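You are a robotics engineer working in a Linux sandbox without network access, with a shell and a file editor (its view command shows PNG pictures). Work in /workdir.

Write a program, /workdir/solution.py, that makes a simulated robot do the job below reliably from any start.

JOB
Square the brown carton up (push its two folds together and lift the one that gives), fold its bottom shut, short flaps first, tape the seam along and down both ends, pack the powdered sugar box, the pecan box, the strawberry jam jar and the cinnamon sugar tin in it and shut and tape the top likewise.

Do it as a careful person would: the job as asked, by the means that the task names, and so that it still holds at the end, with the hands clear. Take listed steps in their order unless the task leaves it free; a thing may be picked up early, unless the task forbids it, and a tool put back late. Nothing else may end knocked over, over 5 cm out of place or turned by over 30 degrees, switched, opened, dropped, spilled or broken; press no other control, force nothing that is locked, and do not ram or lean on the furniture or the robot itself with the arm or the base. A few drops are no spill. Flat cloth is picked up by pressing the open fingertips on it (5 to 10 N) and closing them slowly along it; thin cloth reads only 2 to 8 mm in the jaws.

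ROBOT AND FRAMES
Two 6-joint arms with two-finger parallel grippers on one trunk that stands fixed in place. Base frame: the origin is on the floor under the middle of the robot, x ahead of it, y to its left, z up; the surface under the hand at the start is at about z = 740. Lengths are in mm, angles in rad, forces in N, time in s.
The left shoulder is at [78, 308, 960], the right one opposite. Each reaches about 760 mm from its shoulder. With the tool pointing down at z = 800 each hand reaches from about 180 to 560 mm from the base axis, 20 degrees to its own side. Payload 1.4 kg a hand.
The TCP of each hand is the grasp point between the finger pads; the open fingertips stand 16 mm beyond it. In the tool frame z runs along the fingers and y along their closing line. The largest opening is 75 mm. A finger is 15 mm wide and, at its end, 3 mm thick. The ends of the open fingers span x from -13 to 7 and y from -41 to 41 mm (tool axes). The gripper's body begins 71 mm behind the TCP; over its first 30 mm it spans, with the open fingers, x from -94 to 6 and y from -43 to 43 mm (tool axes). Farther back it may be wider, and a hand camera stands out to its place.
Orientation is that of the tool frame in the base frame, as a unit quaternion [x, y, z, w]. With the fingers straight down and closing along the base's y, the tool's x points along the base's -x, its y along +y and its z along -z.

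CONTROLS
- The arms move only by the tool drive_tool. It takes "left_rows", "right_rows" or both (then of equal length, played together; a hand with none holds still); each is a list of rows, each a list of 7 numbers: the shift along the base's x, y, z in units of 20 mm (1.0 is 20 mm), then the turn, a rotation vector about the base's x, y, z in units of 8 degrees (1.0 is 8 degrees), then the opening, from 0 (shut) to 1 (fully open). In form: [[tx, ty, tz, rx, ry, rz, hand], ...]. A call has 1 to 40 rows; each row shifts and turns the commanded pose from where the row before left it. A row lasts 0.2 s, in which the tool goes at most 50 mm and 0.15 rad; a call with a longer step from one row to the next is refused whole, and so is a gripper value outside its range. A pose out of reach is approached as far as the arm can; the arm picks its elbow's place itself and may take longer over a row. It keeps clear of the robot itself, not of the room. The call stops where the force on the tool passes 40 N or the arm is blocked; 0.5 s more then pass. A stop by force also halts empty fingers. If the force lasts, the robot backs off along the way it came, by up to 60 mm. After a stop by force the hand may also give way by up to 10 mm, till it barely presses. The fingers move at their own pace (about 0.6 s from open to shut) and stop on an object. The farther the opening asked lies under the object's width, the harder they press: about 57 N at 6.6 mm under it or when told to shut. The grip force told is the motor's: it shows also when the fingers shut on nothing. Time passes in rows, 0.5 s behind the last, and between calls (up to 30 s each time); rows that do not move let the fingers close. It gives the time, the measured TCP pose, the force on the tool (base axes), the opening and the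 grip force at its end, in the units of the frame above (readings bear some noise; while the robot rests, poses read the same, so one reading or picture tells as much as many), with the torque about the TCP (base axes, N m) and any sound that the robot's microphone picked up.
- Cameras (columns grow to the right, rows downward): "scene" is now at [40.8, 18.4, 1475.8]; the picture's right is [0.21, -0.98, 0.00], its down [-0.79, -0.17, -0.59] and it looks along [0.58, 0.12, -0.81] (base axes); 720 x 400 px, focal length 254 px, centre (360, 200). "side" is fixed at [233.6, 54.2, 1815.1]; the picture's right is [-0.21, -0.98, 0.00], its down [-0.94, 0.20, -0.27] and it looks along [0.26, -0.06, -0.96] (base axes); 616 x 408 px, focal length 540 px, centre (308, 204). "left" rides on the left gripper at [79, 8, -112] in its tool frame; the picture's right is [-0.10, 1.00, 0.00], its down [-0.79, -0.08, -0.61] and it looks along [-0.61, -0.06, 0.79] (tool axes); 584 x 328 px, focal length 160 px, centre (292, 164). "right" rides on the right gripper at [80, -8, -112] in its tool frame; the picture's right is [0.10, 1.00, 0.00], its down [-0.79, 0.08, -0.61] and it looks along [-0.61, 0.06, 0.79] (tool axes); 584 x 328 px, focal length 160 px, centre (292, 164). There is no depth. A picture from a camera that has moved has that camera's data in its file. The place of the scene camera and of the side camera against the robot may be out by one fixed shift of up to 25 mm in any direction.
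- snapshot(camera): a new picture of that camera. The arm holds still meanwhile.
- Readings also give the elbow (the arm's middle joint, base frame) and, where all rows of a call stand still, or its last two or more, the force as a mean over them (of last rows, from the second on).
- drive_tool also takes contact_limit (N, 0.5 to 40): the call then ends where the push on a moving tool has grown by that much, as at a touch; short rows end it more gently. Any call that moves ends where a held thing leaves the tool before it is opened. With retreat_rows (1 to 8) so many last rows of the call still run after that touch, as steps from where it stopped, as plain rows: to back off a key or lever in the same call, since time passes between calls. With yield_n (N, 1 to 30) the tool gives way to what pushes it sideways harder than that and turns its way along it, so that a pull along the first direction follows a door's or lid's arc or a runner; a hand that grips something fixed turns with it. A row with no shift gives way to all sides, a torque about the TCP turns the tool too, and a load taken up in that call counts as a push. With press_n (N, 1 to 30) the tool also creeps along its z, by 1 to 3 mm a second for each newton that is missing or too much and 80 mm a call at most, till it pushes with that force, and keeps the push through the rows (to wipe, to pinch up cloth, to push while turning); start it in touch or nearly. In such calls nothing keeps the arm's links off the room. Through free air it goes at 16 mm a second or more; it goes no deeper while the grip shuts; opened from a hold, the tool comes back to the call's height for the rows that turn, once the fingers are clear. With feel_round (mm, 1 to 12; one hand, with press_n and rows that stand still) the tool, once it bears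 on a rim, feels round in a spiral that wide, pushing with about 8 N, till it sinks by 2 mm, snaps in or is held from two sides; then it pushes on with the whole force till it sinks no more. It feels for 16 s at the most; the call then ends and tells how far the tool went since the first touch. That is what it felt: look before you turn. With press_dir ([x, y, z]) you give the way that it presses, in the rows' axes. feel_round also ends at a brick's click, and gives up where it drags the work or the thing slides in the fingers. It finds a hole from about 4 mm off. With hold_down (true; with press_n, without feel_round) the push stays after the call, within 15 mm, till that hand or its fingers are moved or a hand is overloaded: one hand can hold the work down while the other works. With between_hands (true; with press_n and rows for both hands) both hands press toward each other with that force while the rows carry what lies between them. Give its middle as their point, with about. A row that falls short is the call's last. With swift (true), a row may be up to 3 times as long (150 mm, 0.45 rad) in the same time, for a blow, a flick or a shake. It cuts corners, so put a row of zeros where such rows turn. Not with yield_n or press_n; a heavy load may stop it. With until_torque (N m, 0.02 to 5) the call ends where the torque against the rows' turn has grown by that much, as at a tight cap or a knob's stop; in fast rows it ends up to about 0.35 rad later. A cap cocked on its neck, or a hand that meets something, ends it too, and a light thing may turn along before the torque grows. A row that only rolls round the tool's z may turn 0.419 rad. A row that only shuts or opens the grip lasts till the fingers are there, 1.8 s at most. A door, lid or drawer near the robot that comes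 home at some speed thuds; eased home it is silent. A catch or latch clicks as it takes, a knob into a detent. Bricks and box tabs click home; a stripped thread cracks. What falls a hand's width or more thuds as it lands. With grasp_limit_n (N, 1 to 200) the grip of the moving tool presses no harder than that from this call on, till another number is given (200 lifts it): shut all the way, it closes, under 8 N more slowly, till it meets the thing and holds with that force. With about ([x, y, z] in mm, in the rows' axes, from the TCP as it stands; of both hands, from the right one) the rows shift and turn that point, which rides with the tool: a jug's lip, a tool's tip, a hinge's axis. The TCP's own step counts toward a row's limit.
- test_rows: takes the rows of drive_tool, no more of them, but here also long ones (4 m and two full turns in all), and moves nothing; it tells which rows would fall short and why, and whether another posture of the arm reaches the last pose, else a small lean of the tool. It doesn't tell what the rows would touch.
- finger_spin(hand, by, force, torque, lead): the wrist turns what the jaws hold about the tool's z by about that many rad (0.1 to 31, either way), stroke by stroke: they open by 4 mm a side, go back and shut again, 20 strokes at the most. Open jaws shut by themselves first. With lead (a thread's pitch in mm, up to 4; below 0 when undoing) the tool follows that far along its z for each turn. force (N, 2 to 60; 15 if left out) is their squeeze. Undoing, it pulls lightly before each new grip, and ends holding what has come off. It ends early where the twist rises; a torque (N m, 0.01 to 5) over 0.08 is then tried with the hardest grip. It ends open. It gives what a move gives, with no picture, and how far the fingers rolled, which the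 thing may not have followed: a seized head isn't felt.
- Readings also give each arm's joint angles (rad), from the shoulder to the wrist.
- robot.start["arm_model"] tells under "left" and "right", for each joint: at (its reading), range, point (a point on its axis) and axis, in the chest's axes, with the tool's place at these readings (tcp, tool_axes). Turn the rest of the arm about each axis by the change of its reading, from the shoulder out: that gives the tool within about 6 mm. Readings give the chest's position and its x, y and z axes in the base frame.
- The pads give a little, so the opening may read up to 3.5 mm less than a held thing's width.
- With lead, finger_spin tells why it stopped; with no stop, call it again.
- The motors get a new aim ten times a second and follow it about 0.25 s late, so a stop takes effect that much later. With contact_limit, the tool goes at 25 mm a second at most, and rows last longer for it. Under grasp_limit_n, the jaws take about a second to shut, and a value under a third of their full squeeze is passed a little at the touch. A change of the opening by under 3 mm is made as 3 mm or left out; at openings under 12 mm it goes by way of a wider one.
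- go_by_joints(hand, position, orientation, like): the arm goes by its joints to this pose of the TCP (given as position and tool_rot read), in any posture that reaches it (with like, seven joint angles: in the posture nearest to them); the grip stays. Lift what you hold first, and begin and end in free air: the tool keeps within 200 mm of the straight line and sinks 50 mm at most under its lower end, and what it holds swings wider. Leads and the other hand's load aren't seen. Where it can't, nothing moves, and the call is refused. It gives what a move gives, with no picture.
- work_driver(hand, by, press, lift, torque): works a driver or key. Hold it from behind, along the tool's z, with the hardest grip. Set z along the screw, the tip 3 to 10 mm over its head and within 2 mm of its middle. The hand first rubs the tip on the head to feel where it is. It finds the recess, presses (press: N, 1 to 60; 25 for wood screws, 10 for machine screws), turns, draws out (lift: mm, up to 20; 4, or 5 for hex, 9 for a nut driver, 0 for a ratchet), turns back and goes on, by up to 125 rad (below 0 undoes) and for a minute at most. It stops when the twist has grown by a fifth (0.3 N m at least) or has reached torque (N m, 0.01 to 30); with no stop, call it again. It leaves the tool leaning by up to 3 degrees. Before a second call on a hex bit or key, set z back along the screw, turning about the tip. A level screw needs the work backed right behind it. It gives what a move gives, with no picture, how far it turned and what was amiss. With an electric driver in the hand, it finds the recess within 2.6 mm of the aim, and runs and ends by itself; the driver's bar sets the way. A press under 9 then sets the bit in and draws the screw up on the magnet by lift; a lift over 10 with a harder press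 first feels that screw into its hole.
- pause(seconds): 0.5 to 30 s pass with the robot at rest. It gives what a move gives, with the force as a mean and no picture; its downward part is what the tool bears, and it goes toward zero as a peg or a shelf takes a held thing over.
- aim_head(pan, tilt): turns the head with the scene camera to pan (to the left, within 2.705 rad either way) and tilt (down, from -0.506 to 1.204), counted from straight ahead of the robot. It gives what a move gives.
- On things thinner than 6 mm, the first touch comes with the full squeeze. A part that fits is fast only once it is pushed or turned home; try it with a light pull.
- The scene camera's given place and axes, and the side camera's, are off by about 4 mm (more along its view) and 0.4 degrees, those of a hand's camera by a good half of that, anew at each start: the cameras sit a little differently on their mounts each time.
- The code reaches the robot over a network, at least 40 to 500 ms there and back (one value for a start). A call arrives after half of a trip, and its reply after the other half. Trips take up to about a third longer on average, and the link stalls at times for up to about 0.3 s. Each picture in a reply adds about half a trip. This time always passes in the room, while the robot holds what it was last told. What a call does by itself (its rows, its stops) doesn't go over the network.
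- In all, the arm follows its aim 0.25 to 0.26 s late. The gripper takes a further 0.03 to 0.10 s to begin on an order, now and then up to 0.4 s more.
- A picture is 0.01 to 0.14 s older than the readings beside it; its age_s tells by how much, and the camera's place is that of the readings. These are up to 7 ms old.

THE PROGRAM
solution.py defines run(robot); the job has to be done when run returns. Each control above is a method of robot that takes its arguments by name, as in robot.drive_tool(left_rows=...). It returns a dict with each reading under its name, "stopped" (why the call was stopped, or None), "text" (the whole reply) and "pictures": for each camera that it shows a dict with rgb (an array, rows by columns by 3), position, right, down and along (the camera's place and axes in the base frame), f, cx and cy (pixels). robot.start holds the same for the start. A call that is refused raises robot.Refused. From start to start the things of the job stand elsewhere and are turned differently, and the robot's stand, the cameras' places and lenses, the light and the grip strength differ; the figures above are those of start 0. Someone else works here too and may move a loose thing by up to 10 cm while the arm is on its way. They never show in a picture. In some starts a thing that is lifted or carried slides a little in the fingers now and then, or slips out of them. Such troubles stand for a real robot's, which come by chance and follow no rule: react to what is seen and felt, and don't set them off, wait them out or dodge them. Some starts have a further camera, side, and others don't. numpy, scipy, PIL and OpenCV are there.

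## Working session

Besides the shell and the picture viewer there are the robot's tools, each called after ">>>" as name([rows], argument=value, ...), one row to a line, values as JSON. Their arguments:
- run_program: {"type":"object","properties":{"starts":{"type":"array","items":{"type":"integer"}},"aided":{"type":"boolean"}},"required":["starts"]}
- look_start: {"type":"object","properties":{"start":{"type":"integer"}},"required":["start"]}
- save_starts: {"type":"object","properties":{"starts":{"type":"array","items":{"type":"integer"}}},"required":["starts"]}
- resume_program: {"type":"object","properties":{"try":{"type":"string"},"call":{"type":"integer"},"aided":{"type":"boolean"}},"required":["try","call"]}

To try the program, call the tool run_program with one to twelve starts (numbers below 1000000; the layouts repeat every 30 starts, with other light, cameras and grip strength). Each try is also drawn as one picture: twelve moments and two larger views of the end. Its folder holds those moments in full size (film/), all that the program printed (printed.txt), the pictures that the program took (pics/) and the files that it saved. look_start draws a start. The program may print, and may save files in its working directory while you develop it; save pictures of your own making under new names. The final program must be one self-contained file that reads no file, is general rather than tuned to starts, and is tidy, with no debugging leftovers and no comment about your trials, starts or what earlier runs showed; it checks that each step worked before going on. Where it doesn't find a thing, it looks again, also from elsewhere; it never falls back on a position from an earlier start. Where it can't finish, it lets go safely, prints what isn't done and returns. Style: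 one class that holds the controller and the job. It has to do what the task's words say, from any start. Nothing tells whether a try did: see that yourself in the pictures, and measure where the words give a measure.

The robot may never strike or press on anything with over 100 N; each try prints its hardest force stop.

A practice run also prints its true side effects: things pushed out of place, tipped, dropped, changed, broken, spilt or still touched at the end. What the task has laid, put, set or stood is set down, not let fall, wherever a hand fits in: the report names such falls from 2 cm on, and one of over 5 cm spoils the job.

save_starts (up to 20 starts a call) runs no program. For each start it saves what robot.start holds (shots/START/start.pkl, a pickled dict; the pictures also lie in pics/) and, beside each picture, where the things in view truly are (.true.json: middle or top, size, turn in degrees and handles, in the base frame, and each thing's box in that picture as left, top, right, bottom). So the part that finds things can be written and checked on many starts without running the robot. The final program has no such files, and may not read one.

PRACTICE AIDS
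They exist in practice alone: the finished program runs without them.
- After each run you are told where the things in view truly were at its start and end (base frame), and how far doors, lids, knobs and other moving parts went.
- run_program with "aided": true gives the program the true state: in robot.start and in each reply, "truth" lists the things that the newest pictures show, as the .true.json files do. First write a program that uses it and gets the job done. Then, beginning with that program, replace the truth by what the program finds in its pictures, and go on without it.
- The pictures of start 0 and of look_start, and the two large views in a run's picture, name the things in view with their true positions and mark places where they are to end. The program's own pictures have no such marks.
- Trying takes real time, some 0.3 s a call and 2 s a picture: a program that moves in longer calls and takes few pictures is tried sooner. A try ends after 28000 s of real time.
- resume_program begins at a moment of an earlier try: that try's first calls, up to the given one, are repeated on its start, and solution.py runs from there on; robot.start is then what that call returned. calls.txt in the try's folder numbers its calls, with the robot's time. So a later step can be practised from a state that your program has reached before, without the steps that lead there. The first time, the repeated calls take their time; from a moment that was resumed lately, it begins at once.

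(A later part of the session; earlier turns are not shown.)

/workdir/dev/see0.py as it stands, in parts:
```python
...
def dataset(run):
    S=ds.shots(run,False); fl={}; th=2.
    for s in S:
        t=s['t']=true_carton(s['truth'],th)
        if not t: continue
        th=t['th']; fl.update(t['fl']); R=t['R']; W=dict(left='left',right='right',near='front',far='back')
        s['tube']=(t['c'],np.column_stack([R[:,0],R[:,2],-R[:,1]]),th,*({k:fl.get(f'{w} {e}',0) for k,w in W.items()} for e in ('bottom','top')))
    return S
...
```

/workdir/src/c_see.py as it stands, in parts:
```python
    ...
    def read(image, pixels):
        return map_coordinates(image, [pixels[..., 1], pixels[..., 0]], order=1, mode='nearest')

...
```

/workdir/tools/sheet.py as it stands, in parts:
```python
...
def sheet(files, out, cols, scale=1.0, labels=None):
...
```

```bash
cd /workdir && cat src/h_pack.py src/z_main.py; cat dev/see0.py dev/t1.py dev/ds.py
```

```text
    # ------------------------------------------------------------------ packing

    @staticmethod
    def on_thing(thing, rot, up=0., foot=None, wider=22.):
        """The fingertips round the top of a thing, where it is or with its foot elsewhere."""
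        point = (thing.foot if foot is None else foot) + UP * (thing.size[2] - 11 + up)
        return way(point, rot, TIP, min(OPEN, thing.size[0] + wider), ZERO)

    def choose_take(self, thing, foot=None, yaw=None):
        """The right hand on a thing, tilted as it has to be inside the carton."""
        yaw = thing.yaw if yaw is None else yaw
        wanted = self.carton.yaw + 90 - 90 * thing.end
        cameras = [wanted + by for by in (0, 25, -25, 50, -50)] if thing.round else [yaw + 90, yaw - 90]
        options = ((camera, [self.on_thing(thing, tool(camera, 14, camera), up, foot) for up in (0, 60)])
                   for camera in cameras)
        return self.choose('right', options, self.room(but=thing), bare=0, enough=9)

    def choose_fetch(self, thing):
        """The left hand on a thing, as nearly upright as its reach allows."""
        outward = atan2(*(thing.foot - self.arm['left'].base)[1::-1])
        cameras = [outward + by for by in (180, 150, -150, 120, -120, 90, -90)] if thing.round else [thing.yaw + 90, thing.yaw - 90]
        tilts = [(tilt, square) for tilt in (0, 12, 22, 30, 38) for square in (True, False)]
        rots = [tool(camera + 180 * (cos(camera - outward) < 0) if square else outward, tilt, camera)
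                for tilt, square in sorted(tilts, key=lambda t: t[0] * (2 - t[1])) for camera in cameras]
        options = ((None, [self.on_thing(thing, rot, up) for up in (0, 60)]) for rot in rots)
        return self.choose('left', options, self.room(but=thing), bare=0, enough=9)

    def choose_relay(self, thing, rot):
        """A free place on the table where the left hand can set a thing for the right one."""
        blocks, best = self.room(but=thing), (-1e9, None, None)
        places = [vec(x, y, TABLE) for x in np.arange(self.edge + 55, 500, 25) for y in range(-110, 91, 25)]
        for foot in sorted(places, key=lambda p: np.linalg.norm(p[:2] - (360, 0))):
            if self.gaps(foot[None] + UP * 5, blocks[1:])[0] < 58:
                continue
            for turn in sorted(range(-120, 121, 20), key=abs):
                worth = self.rate('left', [self.on_thing(thing, rot_z(turn) @ rot, up, foot) for up in (0, 60)],
                                  blocks, 0, best[0])
                if worth > best[0]:
                    worth = min(worth, self.choose_take(thing, foot, thing.yaw + turn)[0])
                if worth > best[0]:
                    best = (worth, foot, turn)
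                if worth >= 9:
                    return best
        return best

    def near_thing(self, hand, thing, choice):
        """Comes down over a thing in two stages; tells the grasp, or nothing if the thing was moved."""
        low, above = choice(thing)[2]
        self.travel(hand, above)
        for up, slack in ((60, 30), (22, 12)):
            self.go(8, **{hand: moved(low, UP * up)})
            self.settle(hand)
            foot, yaw = thing.foot, thing.yaw
            self.look_at(thing, hand)
            turn = 0 if thing.round else wrap(thing.yaw - yaw, 180)
            if np.linalg.norm(thing.foot - foot) > slack or abs(turn) > slack:
                self.go(10, **{hand: moved(low, UP * 60)})
                return None
            low = self.on_thing(thing, rot_z(turn) @ low.rot)
        return low

    def holds(self, hand, thing):
        return abs(self.width(hand) + 1.5 - thing.size[0]) < 6

    def pick(self, hand, thing, choice):
        """Grips a thing lightly and lifts it; tells the hand's axes in the grasp."""
        low = self.near_thing(hand, thing, choice)
        if low is None:
            return None
        self.go(6, **{hand: [moved(low, UP * 20), low]})
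        self.settle(hand)
        self.go(rows=7, squeeze=20, **{hand: way(grip=0)})
        if self.holds(hand, thing):
            thing.held = True
            self.load(hand, [self.thing_block(thing)], (1.2, thing.foot))
            self.go(10, **{hand: moved(low, UP * 60, grip=0)})
            return low.rot
        self.go(rows=4, **{hand: way(grip=low.grip)})
        self.go(10, **{hand: moved(low, UP * 60)})
        return None

    def relay(self, thing):
        """Brings a thing within the right hand's reach."""
        rot = self.pick('left', thing, self.choose_fetch)
        rot = turned(np.cross(rot[:, 1], unit(rot[:, 1] * (1, 1, 0))) * 58) @ rot
        _, foot, turn = self.choose_relay(thing, rot)
        low = self.on_thing(thing, rot_z(turn) @ rot, 0, foot)
        self.travel('left', moved(low, UP * 50, grip=0), 25)
        self.go(8, left=moved(low, UP * 12, grip=0))
        self.settle('left')
        self.go(3, left=[moved(low, -3 * UP, grip=0), way(force=-2 * UP)])
        self.load('left')
        self.go(rows=4, left=way(grip=low.grip, force=ZERO))
        self.go(12, left=moved(low, UP * 60))
        thing.held, thing.foot, thing.yaw = False, foot, thing.yaw + turn
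        self.park('left')

    def in_carton(self, thing, high, share, grip=0.):
        """The right fingertips over a thing's place in the carton, gone this share of the way to its row.

        Only the gripper's body enters the carton: its camera and its wrist stay above the flaps.
        """
        x, y, lean, tilt = (40, -25, -4, 12) if thing.round else (47, 36, 15, 16)
        camera = 90 - 90 * thing.end
        rot = rot_x(lean * share + np.interp(high, (140, 235), (0, 12))) @ tool(camera, tilt, camera)
        return way(self.at(x * thing.end, y * share, high), rot_z(self.carton.yaw) @ rot, TIP, grip)

    def pack_thing(self, thing):
        if self.choose_take(thing)[0] < 6:
            self.relay(thing)
        self.pick('right', thing, self.choose_take)
        self.travel('right', self.in_carton(thing, 235, 0), 25)
        self.go(8, right=self.in_carton(thing, 190, 0))
        self.settle('right')
        self.look('right')
        low, loose = 48 if thing.round else 43, thing.size[0] + 11
        self.go(7, right=[self.in_carton(thing, *stop) for stop in ((180, 0), (115, 0), (85, 1))])
        self.go(4, right=self.in_carton(thing, low + 12, 1))
        self.go(4, right=self.in_carton(thing, low, 1))
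        self.look('right')
        self.load('right')
        self.go(rows=4, right=self.in_carton(thing, low, .9, loose))
        self.go(7, right=[self.in_carton(thing, *stop, loose) for stop in ((70, .85), (110, 0), (215, 0))])
        self.look('right')

    def pack(self):
        self.centre_open()
        for name, end in (('sugar', -1), ('pecan', 1), ('tin', 1), ('jar', -1)):
            thing = self.things[name]
            thing.end, thing.round, thing.row = end, name in ('tin', 'jar'), 0
            self.current = name
            self.pack_thing(thing)
        self.park('right')
        self.look()
        self.centre_open()

    # ------------------------------------------------------------------ the job

    def choose_spot(self):
        """The work spot: in reach of both hands, with room for the carton to turn beside the tray."""
        for y in range(-225, -266, -10):
            foot = vec(435 + (y + 225) / 4, y, TABLE)
            if self.gaps(foot[None], [self.thing_block(self.tray)])[0] > 145:
                break
        self.spot = Record(foot=foot, yaw=atan2(y - 300, foot[0] - 60) - 6.5)

    def prepare(self):
        for hand in HANDS:
            self.step(hand, UP * max(0, 970 - self.where(hand)[2]))
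        self.go(40, by_joints=True, **{hand: way(vec(330, 440 * side, 970), tool(20 * side, 20, 180 + 20 * side))
                                       for hand, side in zip(HANDS, (1, -1))})
        self.survey()
        self.choose_spot()
        self.ready_gun()
        self.park('right')

    def finish(self):
        self.move_gun(self.gun.home)
        for hand in HANDS:
            self.park(hand)
        self.look()

    def steps(self):
        return [('find the things', self.prepare),
                ('slide the carton within reach', self.slide_flat),
                ('square the carton up', self.square_up),
                ('stand the carton up', lambda: self.stand_up(HINGE_INVERTED)),
                ('fold the short bottom flaps', self.fold_shorts),
                ('fold the long bottom flaps', self.fold_longs),
                ('tape the bottom', self.tape),
                ('turn the carton over', self.turn_over),
                ('pack the things', self.pack),
                ('fold the short top flaps', self.fold_shorts),
                ('fold the long top flaps', self.fold_longs),
                ('tape the top', self.tape),
                ('put the tape gun back', self.finish)]

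    def work(self):
        steps = self.steps()
        for k, (name, step) in enumerate(steps):
            try:
                step()
            except (RuntimeError, self.robot.Refused) as trouble:
                print(f'Stopped: {trouble}. Not done:', '; '.join(name for name, _ in steps[k:]))
                return


def run(robot):
    Packer(robot).work()
"""offline perception test bed"""
exec(open('/workdir/dev/off.py').read())
exec(open('/workdir/dev/aid.py').read().split('class Dev')[0])
import ds; sys.path.insert(0,'/workdir/tools'); from sheet import sheet
np.set_printoptions(precision=1,suppress=True,linewidth=200)
class Replay(Off):
    def use(s,shot):
        s.shot=shot
        for h in HANDS:
            a=shot['arm'][h]; s.arm[h].cargo=a.cargo if isinstance(a.cargo,list) else []; s.arm[h].bias=ZERO; s.arm[h].weight=a.weight
    def call(s,control,**k): return {'pictures':{k['camera']:{**s.shot['pic'],'rgb':cv2.imread(s.shot['file'])[...,::-1]}}}
    def reading(s,h): return s.shot['read'][h] if hasattr(s,'shot') else super().reading(h)
    def joints(s,h): return s.shot['q'][h] if hasattr(s,'shot') else super().joints(h)
    def width(s,h): return s.shot['w'][h]
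def dataset(run):
    S=ds.shots(run,False); fl={}; th=2.
    for s in S:
        t=s['t']=true_carton(s['truth'],th)
        if not t: continue
        th=t['th']; fl.update(t['fl']); R=t['R']; W=dict(left='left',right='right',near='front',far='back')
        s['tube']=(t['c'],np.column_stack([R[:,0],R[:,2],-R[:,1]]),th,*({k:fl.get(f'{w} {e}',0) for k,w in W.items()} for e in ('bottom','top')))
    return S
def shifted(plates,about,v):
    R=turned(v[3:6]); out=plates.copy(); out[:,:3]=plates[:,:3]@R.T; out[:,0]+=about-R@about+v[:3]; return out
def show(P,view,plates,sc=1,box=None,spacing=6,im=None,col=(0,255,0)):
    if im is None: im=cv2.resize(cv2.imread(P.shot['file']),None,fx=sc,fy=sc,interpolation=cv2.INTER_CUBIC)
    m=P.contours(view,plates,spacing)
    for p in m.pixels: cv2.circle(im,tuple(np.int32(((p+.5)*sc-.5)*8)),6,col,-1,cv2.LINE_AA,3)
    if box and len(m.pixels):
        c=np.int32(np.clip(m.pixels.mean(0)*sc,np.array(box)/2,np.array(im.shape[1::-1])-np.array(box)/2)); im=im[c[1]-box[1]//2:c[1]+box[1]//2,c[0]-box[0]//2:c[0]+box[0]//2]
    return im
exec(open('/workdir/dev/see0.py').read())
P=Replay(0); ims=[]; lab=[]
S=dataset(sys.argv[1])
for s in [s for s in S if 'tube' in s and s['cam']!='scene' and not s['arm']['right'].cargo and s['step'] in (2,3,4,5,6,7)][:12]:
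    P.use(s); t0=time.time(); v=P.picture(s['cam']); pl=tube_plates(*s['tube']); p,R=s['read'][s['cam']]
    f=P.fit(v,lambda x:shifted(pl,p,x),np.zeros(6),(7,7,7,3,3,3),'card')
    print(s['n'],s['cam'],s['who'],f.values,f.points,round(f.share,2),round(time.time()-t0,2)); ims.append(show(P,v,shifted(pl,p,f.values))[:260]); lab.append(str(s['n']))
sheet(ims,'view/a.png',3,.9,lab)
"""picture datasets: shots(run) -> list of dicts with rgb"""
import pickle,glob,json,cv2,numpy as np,os
def shots(run,load=True):
    d=f'/workdir/runs/{run}'; S=pickle.load(open(d+'/shots.pkl','rb'))
    fs=sorted((f for f in glob.glob(d+'/pics/*.png') if not os.path.basename(f).startswith('000_')),key=lambda f:int(os.path.basename(f).split('_')[0]))
    fs=fs[len(fs)-len(S):]
    for s,f in zip(S,fs):
        assert s['cam'] in f,(s['cam'],f); s['file']=f; s['run']=run
        if load: s['pic']['rgb']=cv2.imread(f)[...,::-1].copy()
    return S
```

```bash
cd /workdir && cat dev/off.py tools/sheet.py tools/mk2.sh; cat > dev/t2.py <<'E'
exec(open('/workdir/dev/see0.py').read())
S=dataset(sys.argv[1])
print([(s['n'],s['cam'][0],s['step'],s['who']) for s in S][:400])
E
python3 dev/t2.py 090_start21; ls runs | tail -40 | tr '\n' ' '; df -h . | tail -1
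```

```text
"""offline: a Packer on an ideal robot in one of the saved layouts"""
import sys,glob,json,pickle,time
sys.path.insert(0,'/workdir/dev')
import lays
exec(''.join(open(f).read() for f in sorted(glob.glob('/workdir/src/*.py'))))
exec(open('/workdir/dev/edges.py').read())
np.set_printoptions(precision=0,suppress=True,linewidth=200)
NAMES={'powdered sugar box':'sugar','pecan box':'pecan','strawberry jam jar':'jar','cinnamon sugar tin':'tin'}
class Fake:
    Refused=KeyError
    def __init__(s,st): s.start=pickle.load(open(f'/workdir/shots/{st}/start.pkl','rb'))
class Off(Packer):
    def __init__(s,st,verbose=False):
        super().__init__(Fake(st)); L=lays.layout(st); s.verbose=verbose; s.stage=''
        s.carton=Record(foot=L['O'],yaw=L['Y'],shear=2,hinge=0,flaps={}); s.edge=EDGES[st][2]
        s.things={NAMES[k]:Record(foot=vec(*t['centre'][:2],744),yaw=t['yaw'],size=vec(*t['size']),held=False) for k,t in L['items'].items()}
        s.tray=Record(foot=L['tray'][0],yaw=L['tray'][1],size=vec(204,204,13),held=False)
        G=json.load(open('/workdir/dev/guns.json')) if glob.glob('/workdir/dev/guns.json') else {}
        g=L['gun'] or (str(st) in G and (vec(*G[str(st)][:2],740),G[str(st)][2])) or (vec(s.edge+215,L['O'][1]-340,740),8); s.gun=Record(foot=g[0],yaw=g[1],held=False); s.choose_spot()
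        for h in HANDS: sd=s.arm[h].side; s.arm[h].q=s.posture(h,way(vec(330,440*sd,970),tool(20*sd,20,180+20*sd)))[0]
    def where(s,h): return s.aim(h).point
    def settle(s,*a): pass
    def holds(s,*a): return True
    def log(s,*a): pass
    def look(s,*a,**k): pass
    def look_at(s,*a,**k): pass
    def take_over(s,h):
        if not hasattr(s.arm[h],'q'): super().take_over(h)
    def play(s,plan,rest,squeeze):
        f=sys._getframe(1)
        while f.f_code.co_name in ('play','go','step'): f=f.f_back
        trav=f.f_code.co_name=='travel'
        if trav: f=f.f_back
        n=len(next(iter(plan.values()))); mg={h:99 for h in plan}; cl={h:(99,'') for h in plan}; hh=99
        for i in sorted({*range(0,n,2),n-1}):
            for h,st in plan.items(): a=s.arm[h]; a.q,a.grip,a.force,a.at=st[i]
            for h in plan:
                a=s.arm[h]; mg[h]=min(mg[h],s.rate(h,[s.aim(h)])); o=HANDS[h=='left']
                cl[h]=min(cl[h],min((s.clearance(h,a.q,max(a.grip,50*bool(a.cargo)),[b]),f'room{j}') for j,b in enumerate(s.room(False,s.gun if 'gun' in f.f_code.co_name else f.f_locals.get('thing'))) if j),(s.clearance(h,a.q,a.grip,s.room(False)[:1],25)+5,'table'),(s.clearance(h,a.q,max(a.grip,50*bool(a.cargo)),s.carton_blocks() if trav else s.plates(),0 if trav or 'pack_thing'==f.f_code.co_name else 30),'carton'),(s.clearance(h,a.q,a.grip,s.hand_blocks(o)),'hand'))
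        bad=any(mg[h]<4 or cl[h][0]<6 for h in plan)
        if s.verbose or bad: print(f"   {f.f_code.co_name}:{f.f_lineno-f.f_code.co_firstlineno}{'T' if trav else ''} n{n}",*[f'{h[0]} ik {mg[h]:.0f} {cl[h][1]} {cl[h][0]:.0f};' for h in plan])
        return True
    def plates(s):
        c=s.carton
        if not c.hinge: return [block(ZERO,LEVEL,(0,0,0),(1,1,1))]
        A=rot_z(c.yaw); top=c.hinge+6+FLAP*max(0,cos(max(c.flaps['near'],c.flaps['far'])))
        return [block(c.foot,A,(-102,g*70,0),(102,g*74,top-6)) for g in (1,-1)]+[block(c.foot,A,(g*100,-70,0),(g*104,70,c.hinge+2+FLAP*(c.flaps['left']+c.flaps['right']<5)*('pack' in s.stage))) for g in (1,-1)]
import sys, cv2, numpy as np
def sheet(files, out, cols, scale=1.0, labels=None):
    ims=[cv2.imread(f) if isinstance(f,str) else f for f in files]
    ims=[cv2.resize(i,None,fx=scale,fy=scale,interpolation=cv2.INTER_AREA if scale<1 else cv2.INTER_CUBIC) for i in ims]
    h=max(i.shape[0] for i in ims); w=max(i.shape[1] for i in ims)
    rows=(len(ims)+cols-1)//cols
    S=np.zeros((rows*h,cols*w,3),np.uint8)
    for k,i in enumerate(ims):
        r,c=divmod(k,cols); S[r*h:r*h+i.shape[0],c*w:c*w+i.shape[1]]=i
        if labels: cv2.putText(S,str(labels[k]),(c*w+4,r*h+16),0,0.55,(0,255,255),2)
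    cv2.imwrite(out,S)
if __name__=='__main__':
    out=sys.argv[1]; cols=int(sys.argv[2]); sc=float(sys.argv[3]); fs=sys.argv[4:]
    sheet(fs,out,cols,sc,[f.split('/')[-1][:-4] if 'shots' not in f else f.split('/')[1] for f in fs])
#!/bin/bash
# mk2.sh [python statement for CFG] [extra files]
cd /workdir; cfg="$1"; shift; cat src/*.py dev/edges.py dev/aid.py "$@" > solution.py; echo "CFG.update($cfg)" >> solution.py; python3 -m pyflakes solution.py 2>/dev/null | grep -v "imported but\|redefinition"; python3 -c "import ast;ast.parse(open('solution.py').read())"
[(5, 's', 0, 'survey:1'), (7, 'r', 0, 'survey:5'), (8, 's', 0, 'survey:6'), (11, 'r', 0, 'look_at:1'), (31, 's', 1, 'look:1'), (38, 'l', 2, 'look:1'), (39, 'r', 2, 'look:1'), (40, 's', 2, 'look:1'), (52, 's', 2, 'look:1'), (55, 'l', 3, 'look:1'), (56, 's', 3, 'look:1'), (61, 's', 3, 'look:1'), (65, 's', 3, 'look:1'), (69, 's', 3, 'look:1'), (73, 'r', 4, 'look:1'), (74, 's', 4, 'look:1'), (82, 's', 4, 'look:1'), (85, 'r', 4, 'look:1'), (86, 's', 4, 'look:1'), (94, 's', 4, 'look:1'), (97, 'l', 5, 'look:1'), (98, 's', 5, 'look:1'), (102, 's', 5, 'look:1'), (112, 'l', 5, 'look:1'), (113, 's', 5, 'look:1'), (123, 'l', 5, 'look:1'), (124, 's', 5, 'look:1'), (128, 's', 5, 'look:1'), (131, 'r', 6, 'look_at:1'), (139, 'r', 6, 'look:1'), (140, 's', 6, 'look:1'), (142, 'r', 6, 'look:1'), (143, 's', 6, 'look:1'), (145, 'r', 6, 'look:1'), (146, 's', 6, 'look:1'), (148, 'r', 6, 'look:1'), (149, 's', 6, 'look:1'), (158, 'l', 6, 'look:1'), (159, 'r', 6, 'look:1'), (160, 's', 6, 'look:1'), (162, 'r', 6, 'look:1'), (163, 's', 6, 'look:1'), (166, 'r', 6, 'look:1'), (167, 's', 6, 'look:1'), (169, 'r', 6, 'look:1'), (170, 's', 6, 'look:1'), (178, 'r', 6, 'look:1'), (179, 's', 6, 'look:1'), (181, 'r', 6, 'look:1'), (182, 's', 6, 'look:1'),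 (184, 'r', 6, 'look:1'), (185, 's', 6, 'look:1'), (187, 'r', 6, 'look:1'), (188, 's', 6, 'look:1'), (198, 's', 6, 'look:1'), (204, 'l', 6, 'look:1'), (205, 'r', 6, 'look:1'), (206, 's', 6, 'look:1'), (211, 's', 6, 'look:1'), (217, 'l', 6, 'look:1'), (218, 'r', 6, 'look:1'), (219, 's', 6, 'look:1'), (224, 's', 6, 'look:1'), (227, 'r', 6, 'look_at:1'), (237, 'l', 6, 'look:1'), (238, 'r', 6, 'look:1'), (239, 's', 6, 'look:1'), (241, 'r', 6, 'look:1'), (242, 's', 6, 'look:1'), (245, 'r', 6, 'look:1'), (246, 's', 6, 'look:1'), (248, 'r', 6, 'look:1'), (249, 's', 6, 'look:1'), (256, 'r', 6, 'look:1'), (257, 's', 6, 'look:1'), (259, 'r', 6, 'look:1'), (260, 's', 6, 'look:1'), (262, 'r', 6, 'look:1'), (263, 's', 6, 'look:1'), (265, 'r', 6, 'look:1'), (266, 's', 6, 'look:1'), (276, 's', 6, 'look:1'), (281, 'l', 7, 'look:1'), (282, 'r', 7, 'look:1'), (283, 's', 7, 'look:1'), (295, 's', 7, 'look:1'), (302, 'l', 8, 'look:1'), (303, 'r', 8, 'look:1'), (304, 's', 8, 'look:1'), (312, 's', 8, 'look:1'), (316, 'l', 8, 'look_at:1'), (321, 'l', 8, 'look_at:1'), (336, 'r', 8, 'look_at:1'), (341, 'r', 8, 'look_at:1'), (352, 'r', 8, 'look:1'), (353, 's', 8, 'look:1'), (357, 'r', 8, 'look:1'), (358, 's', 8, 'look:1'), (361, 'r', 8, 'look:1'), (362, 's', 8, 'look:1'), (368, 'l', 8, 'look_at:1')]
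066_start0 067_start0 068_start0 069_start8 069_start9 070_start0 070_start23 070_start4 071_start0 072_start0 073_start0 074_start0 074_start23 074_start4 075_start10 075_start3 076_start10 076_start3 077_start13 077_start3 078_start3 079_start0 079_start3 080_start0 081_start0 082_start0 083_start0 084_start0 085_start0 086_start0 087_start0 088_start0 089_start0 090_start1 090_start16 090_start21 090_start24 090_start26 090_start3 090_start9 /dev/vda        252G  2.7G   79G   4% /
```

```bash
cd /workdir && cat > dev/t3.py <<'E'
exec(open('/workdir/dev/see0.py').read())
S={s['n']:s for s in dataset(sys.argv[1])}
ns=[int(x) for x in sys.argv[4:]]
sheet([S[n]['file'] for n in ns],'view/a.png',int(sys.argv[2]),float(sys.argv[3]),[f"{n} {S[n]['cam']}" for n in ns])
E
python3 dev/t3.py 090_start21 2 1 5 31 52 69 94 128
```

```text
(no output)
```

View /workdir/view/a.png

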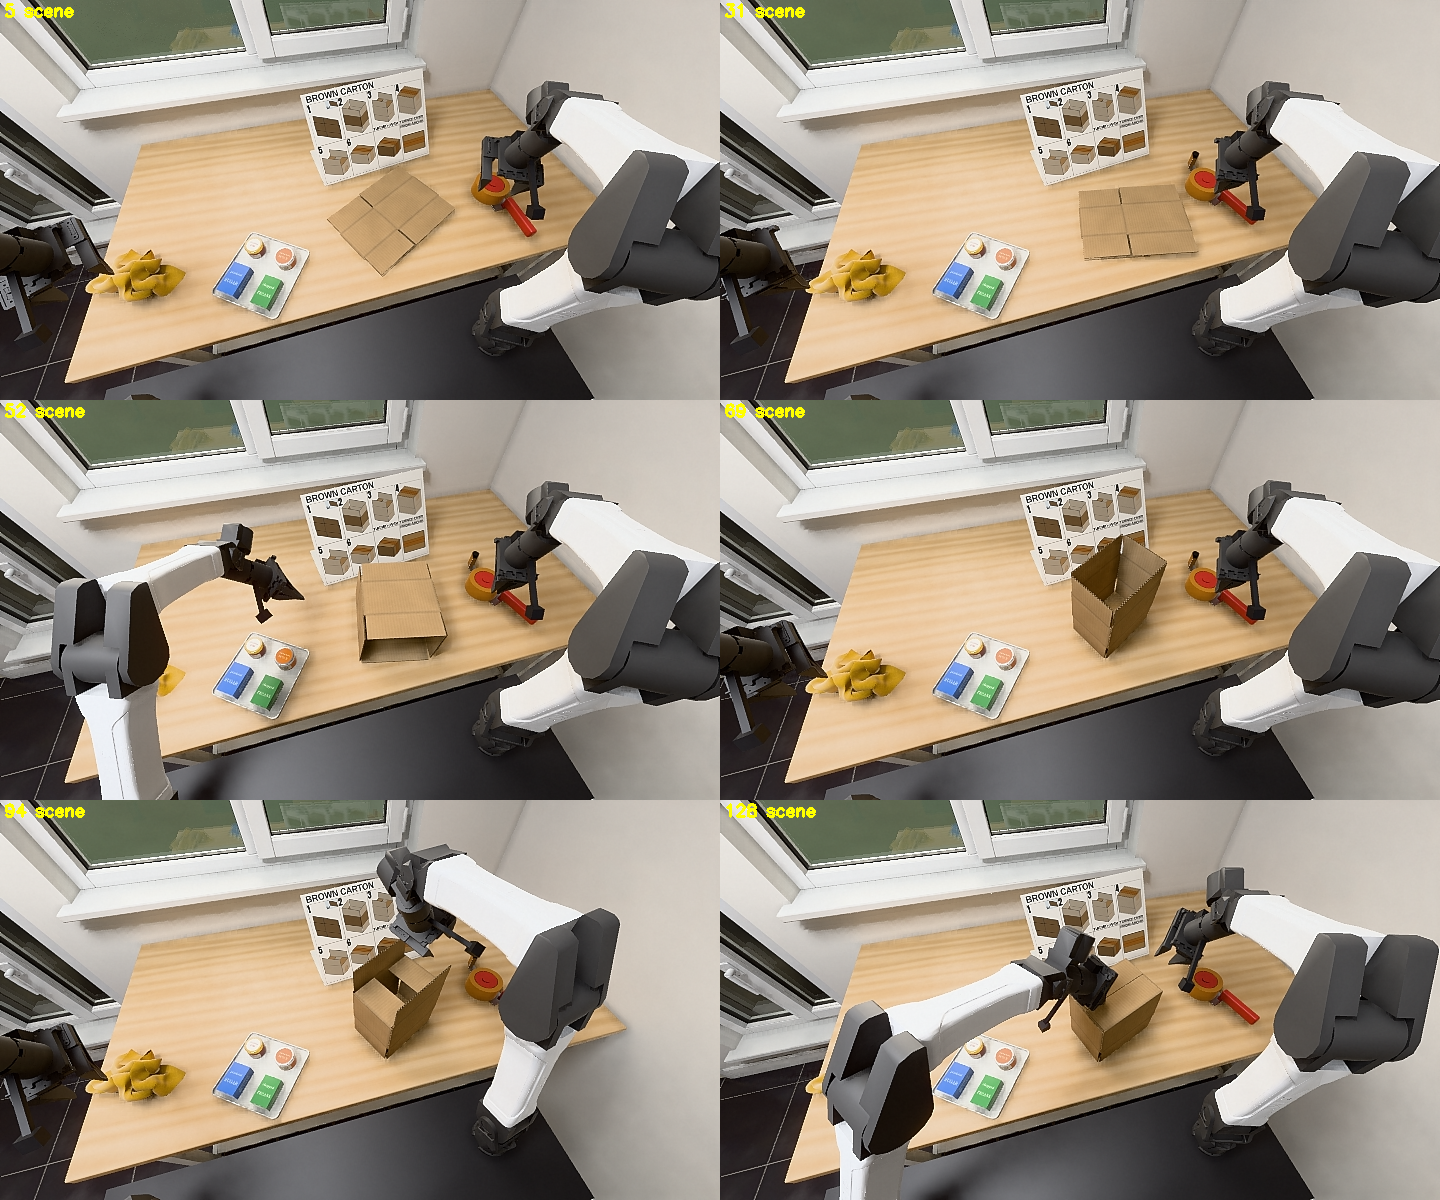

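```bash
cd /workdir && python3 tools/sheet.py view/a.png 5 0.42 $(for i in $(seq 0 29); do ls shots/$i/pics/000_scene.png; done)
```

```text
(no output)
```

View /workdir/view/a.png

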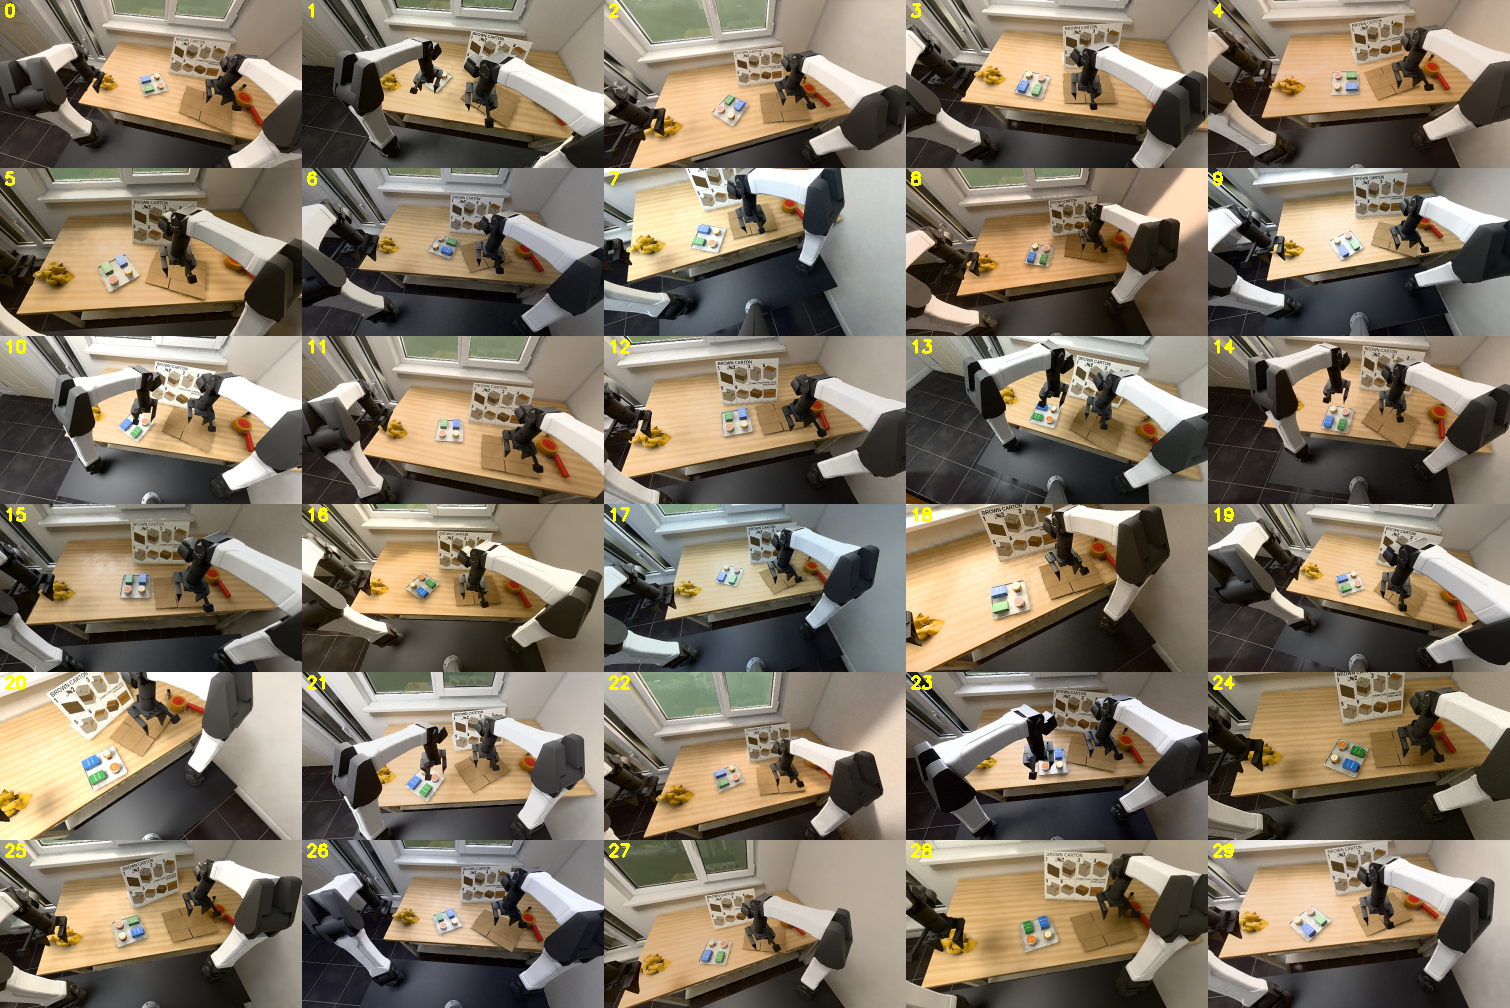

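```bash
cd /workdir && python3 dev/t3.py 090_start21 3 0.9 7 38 39 55 73 97 112 123 139 158 204 205 281 282 316 336 352 357
```

```text
(no output)
```

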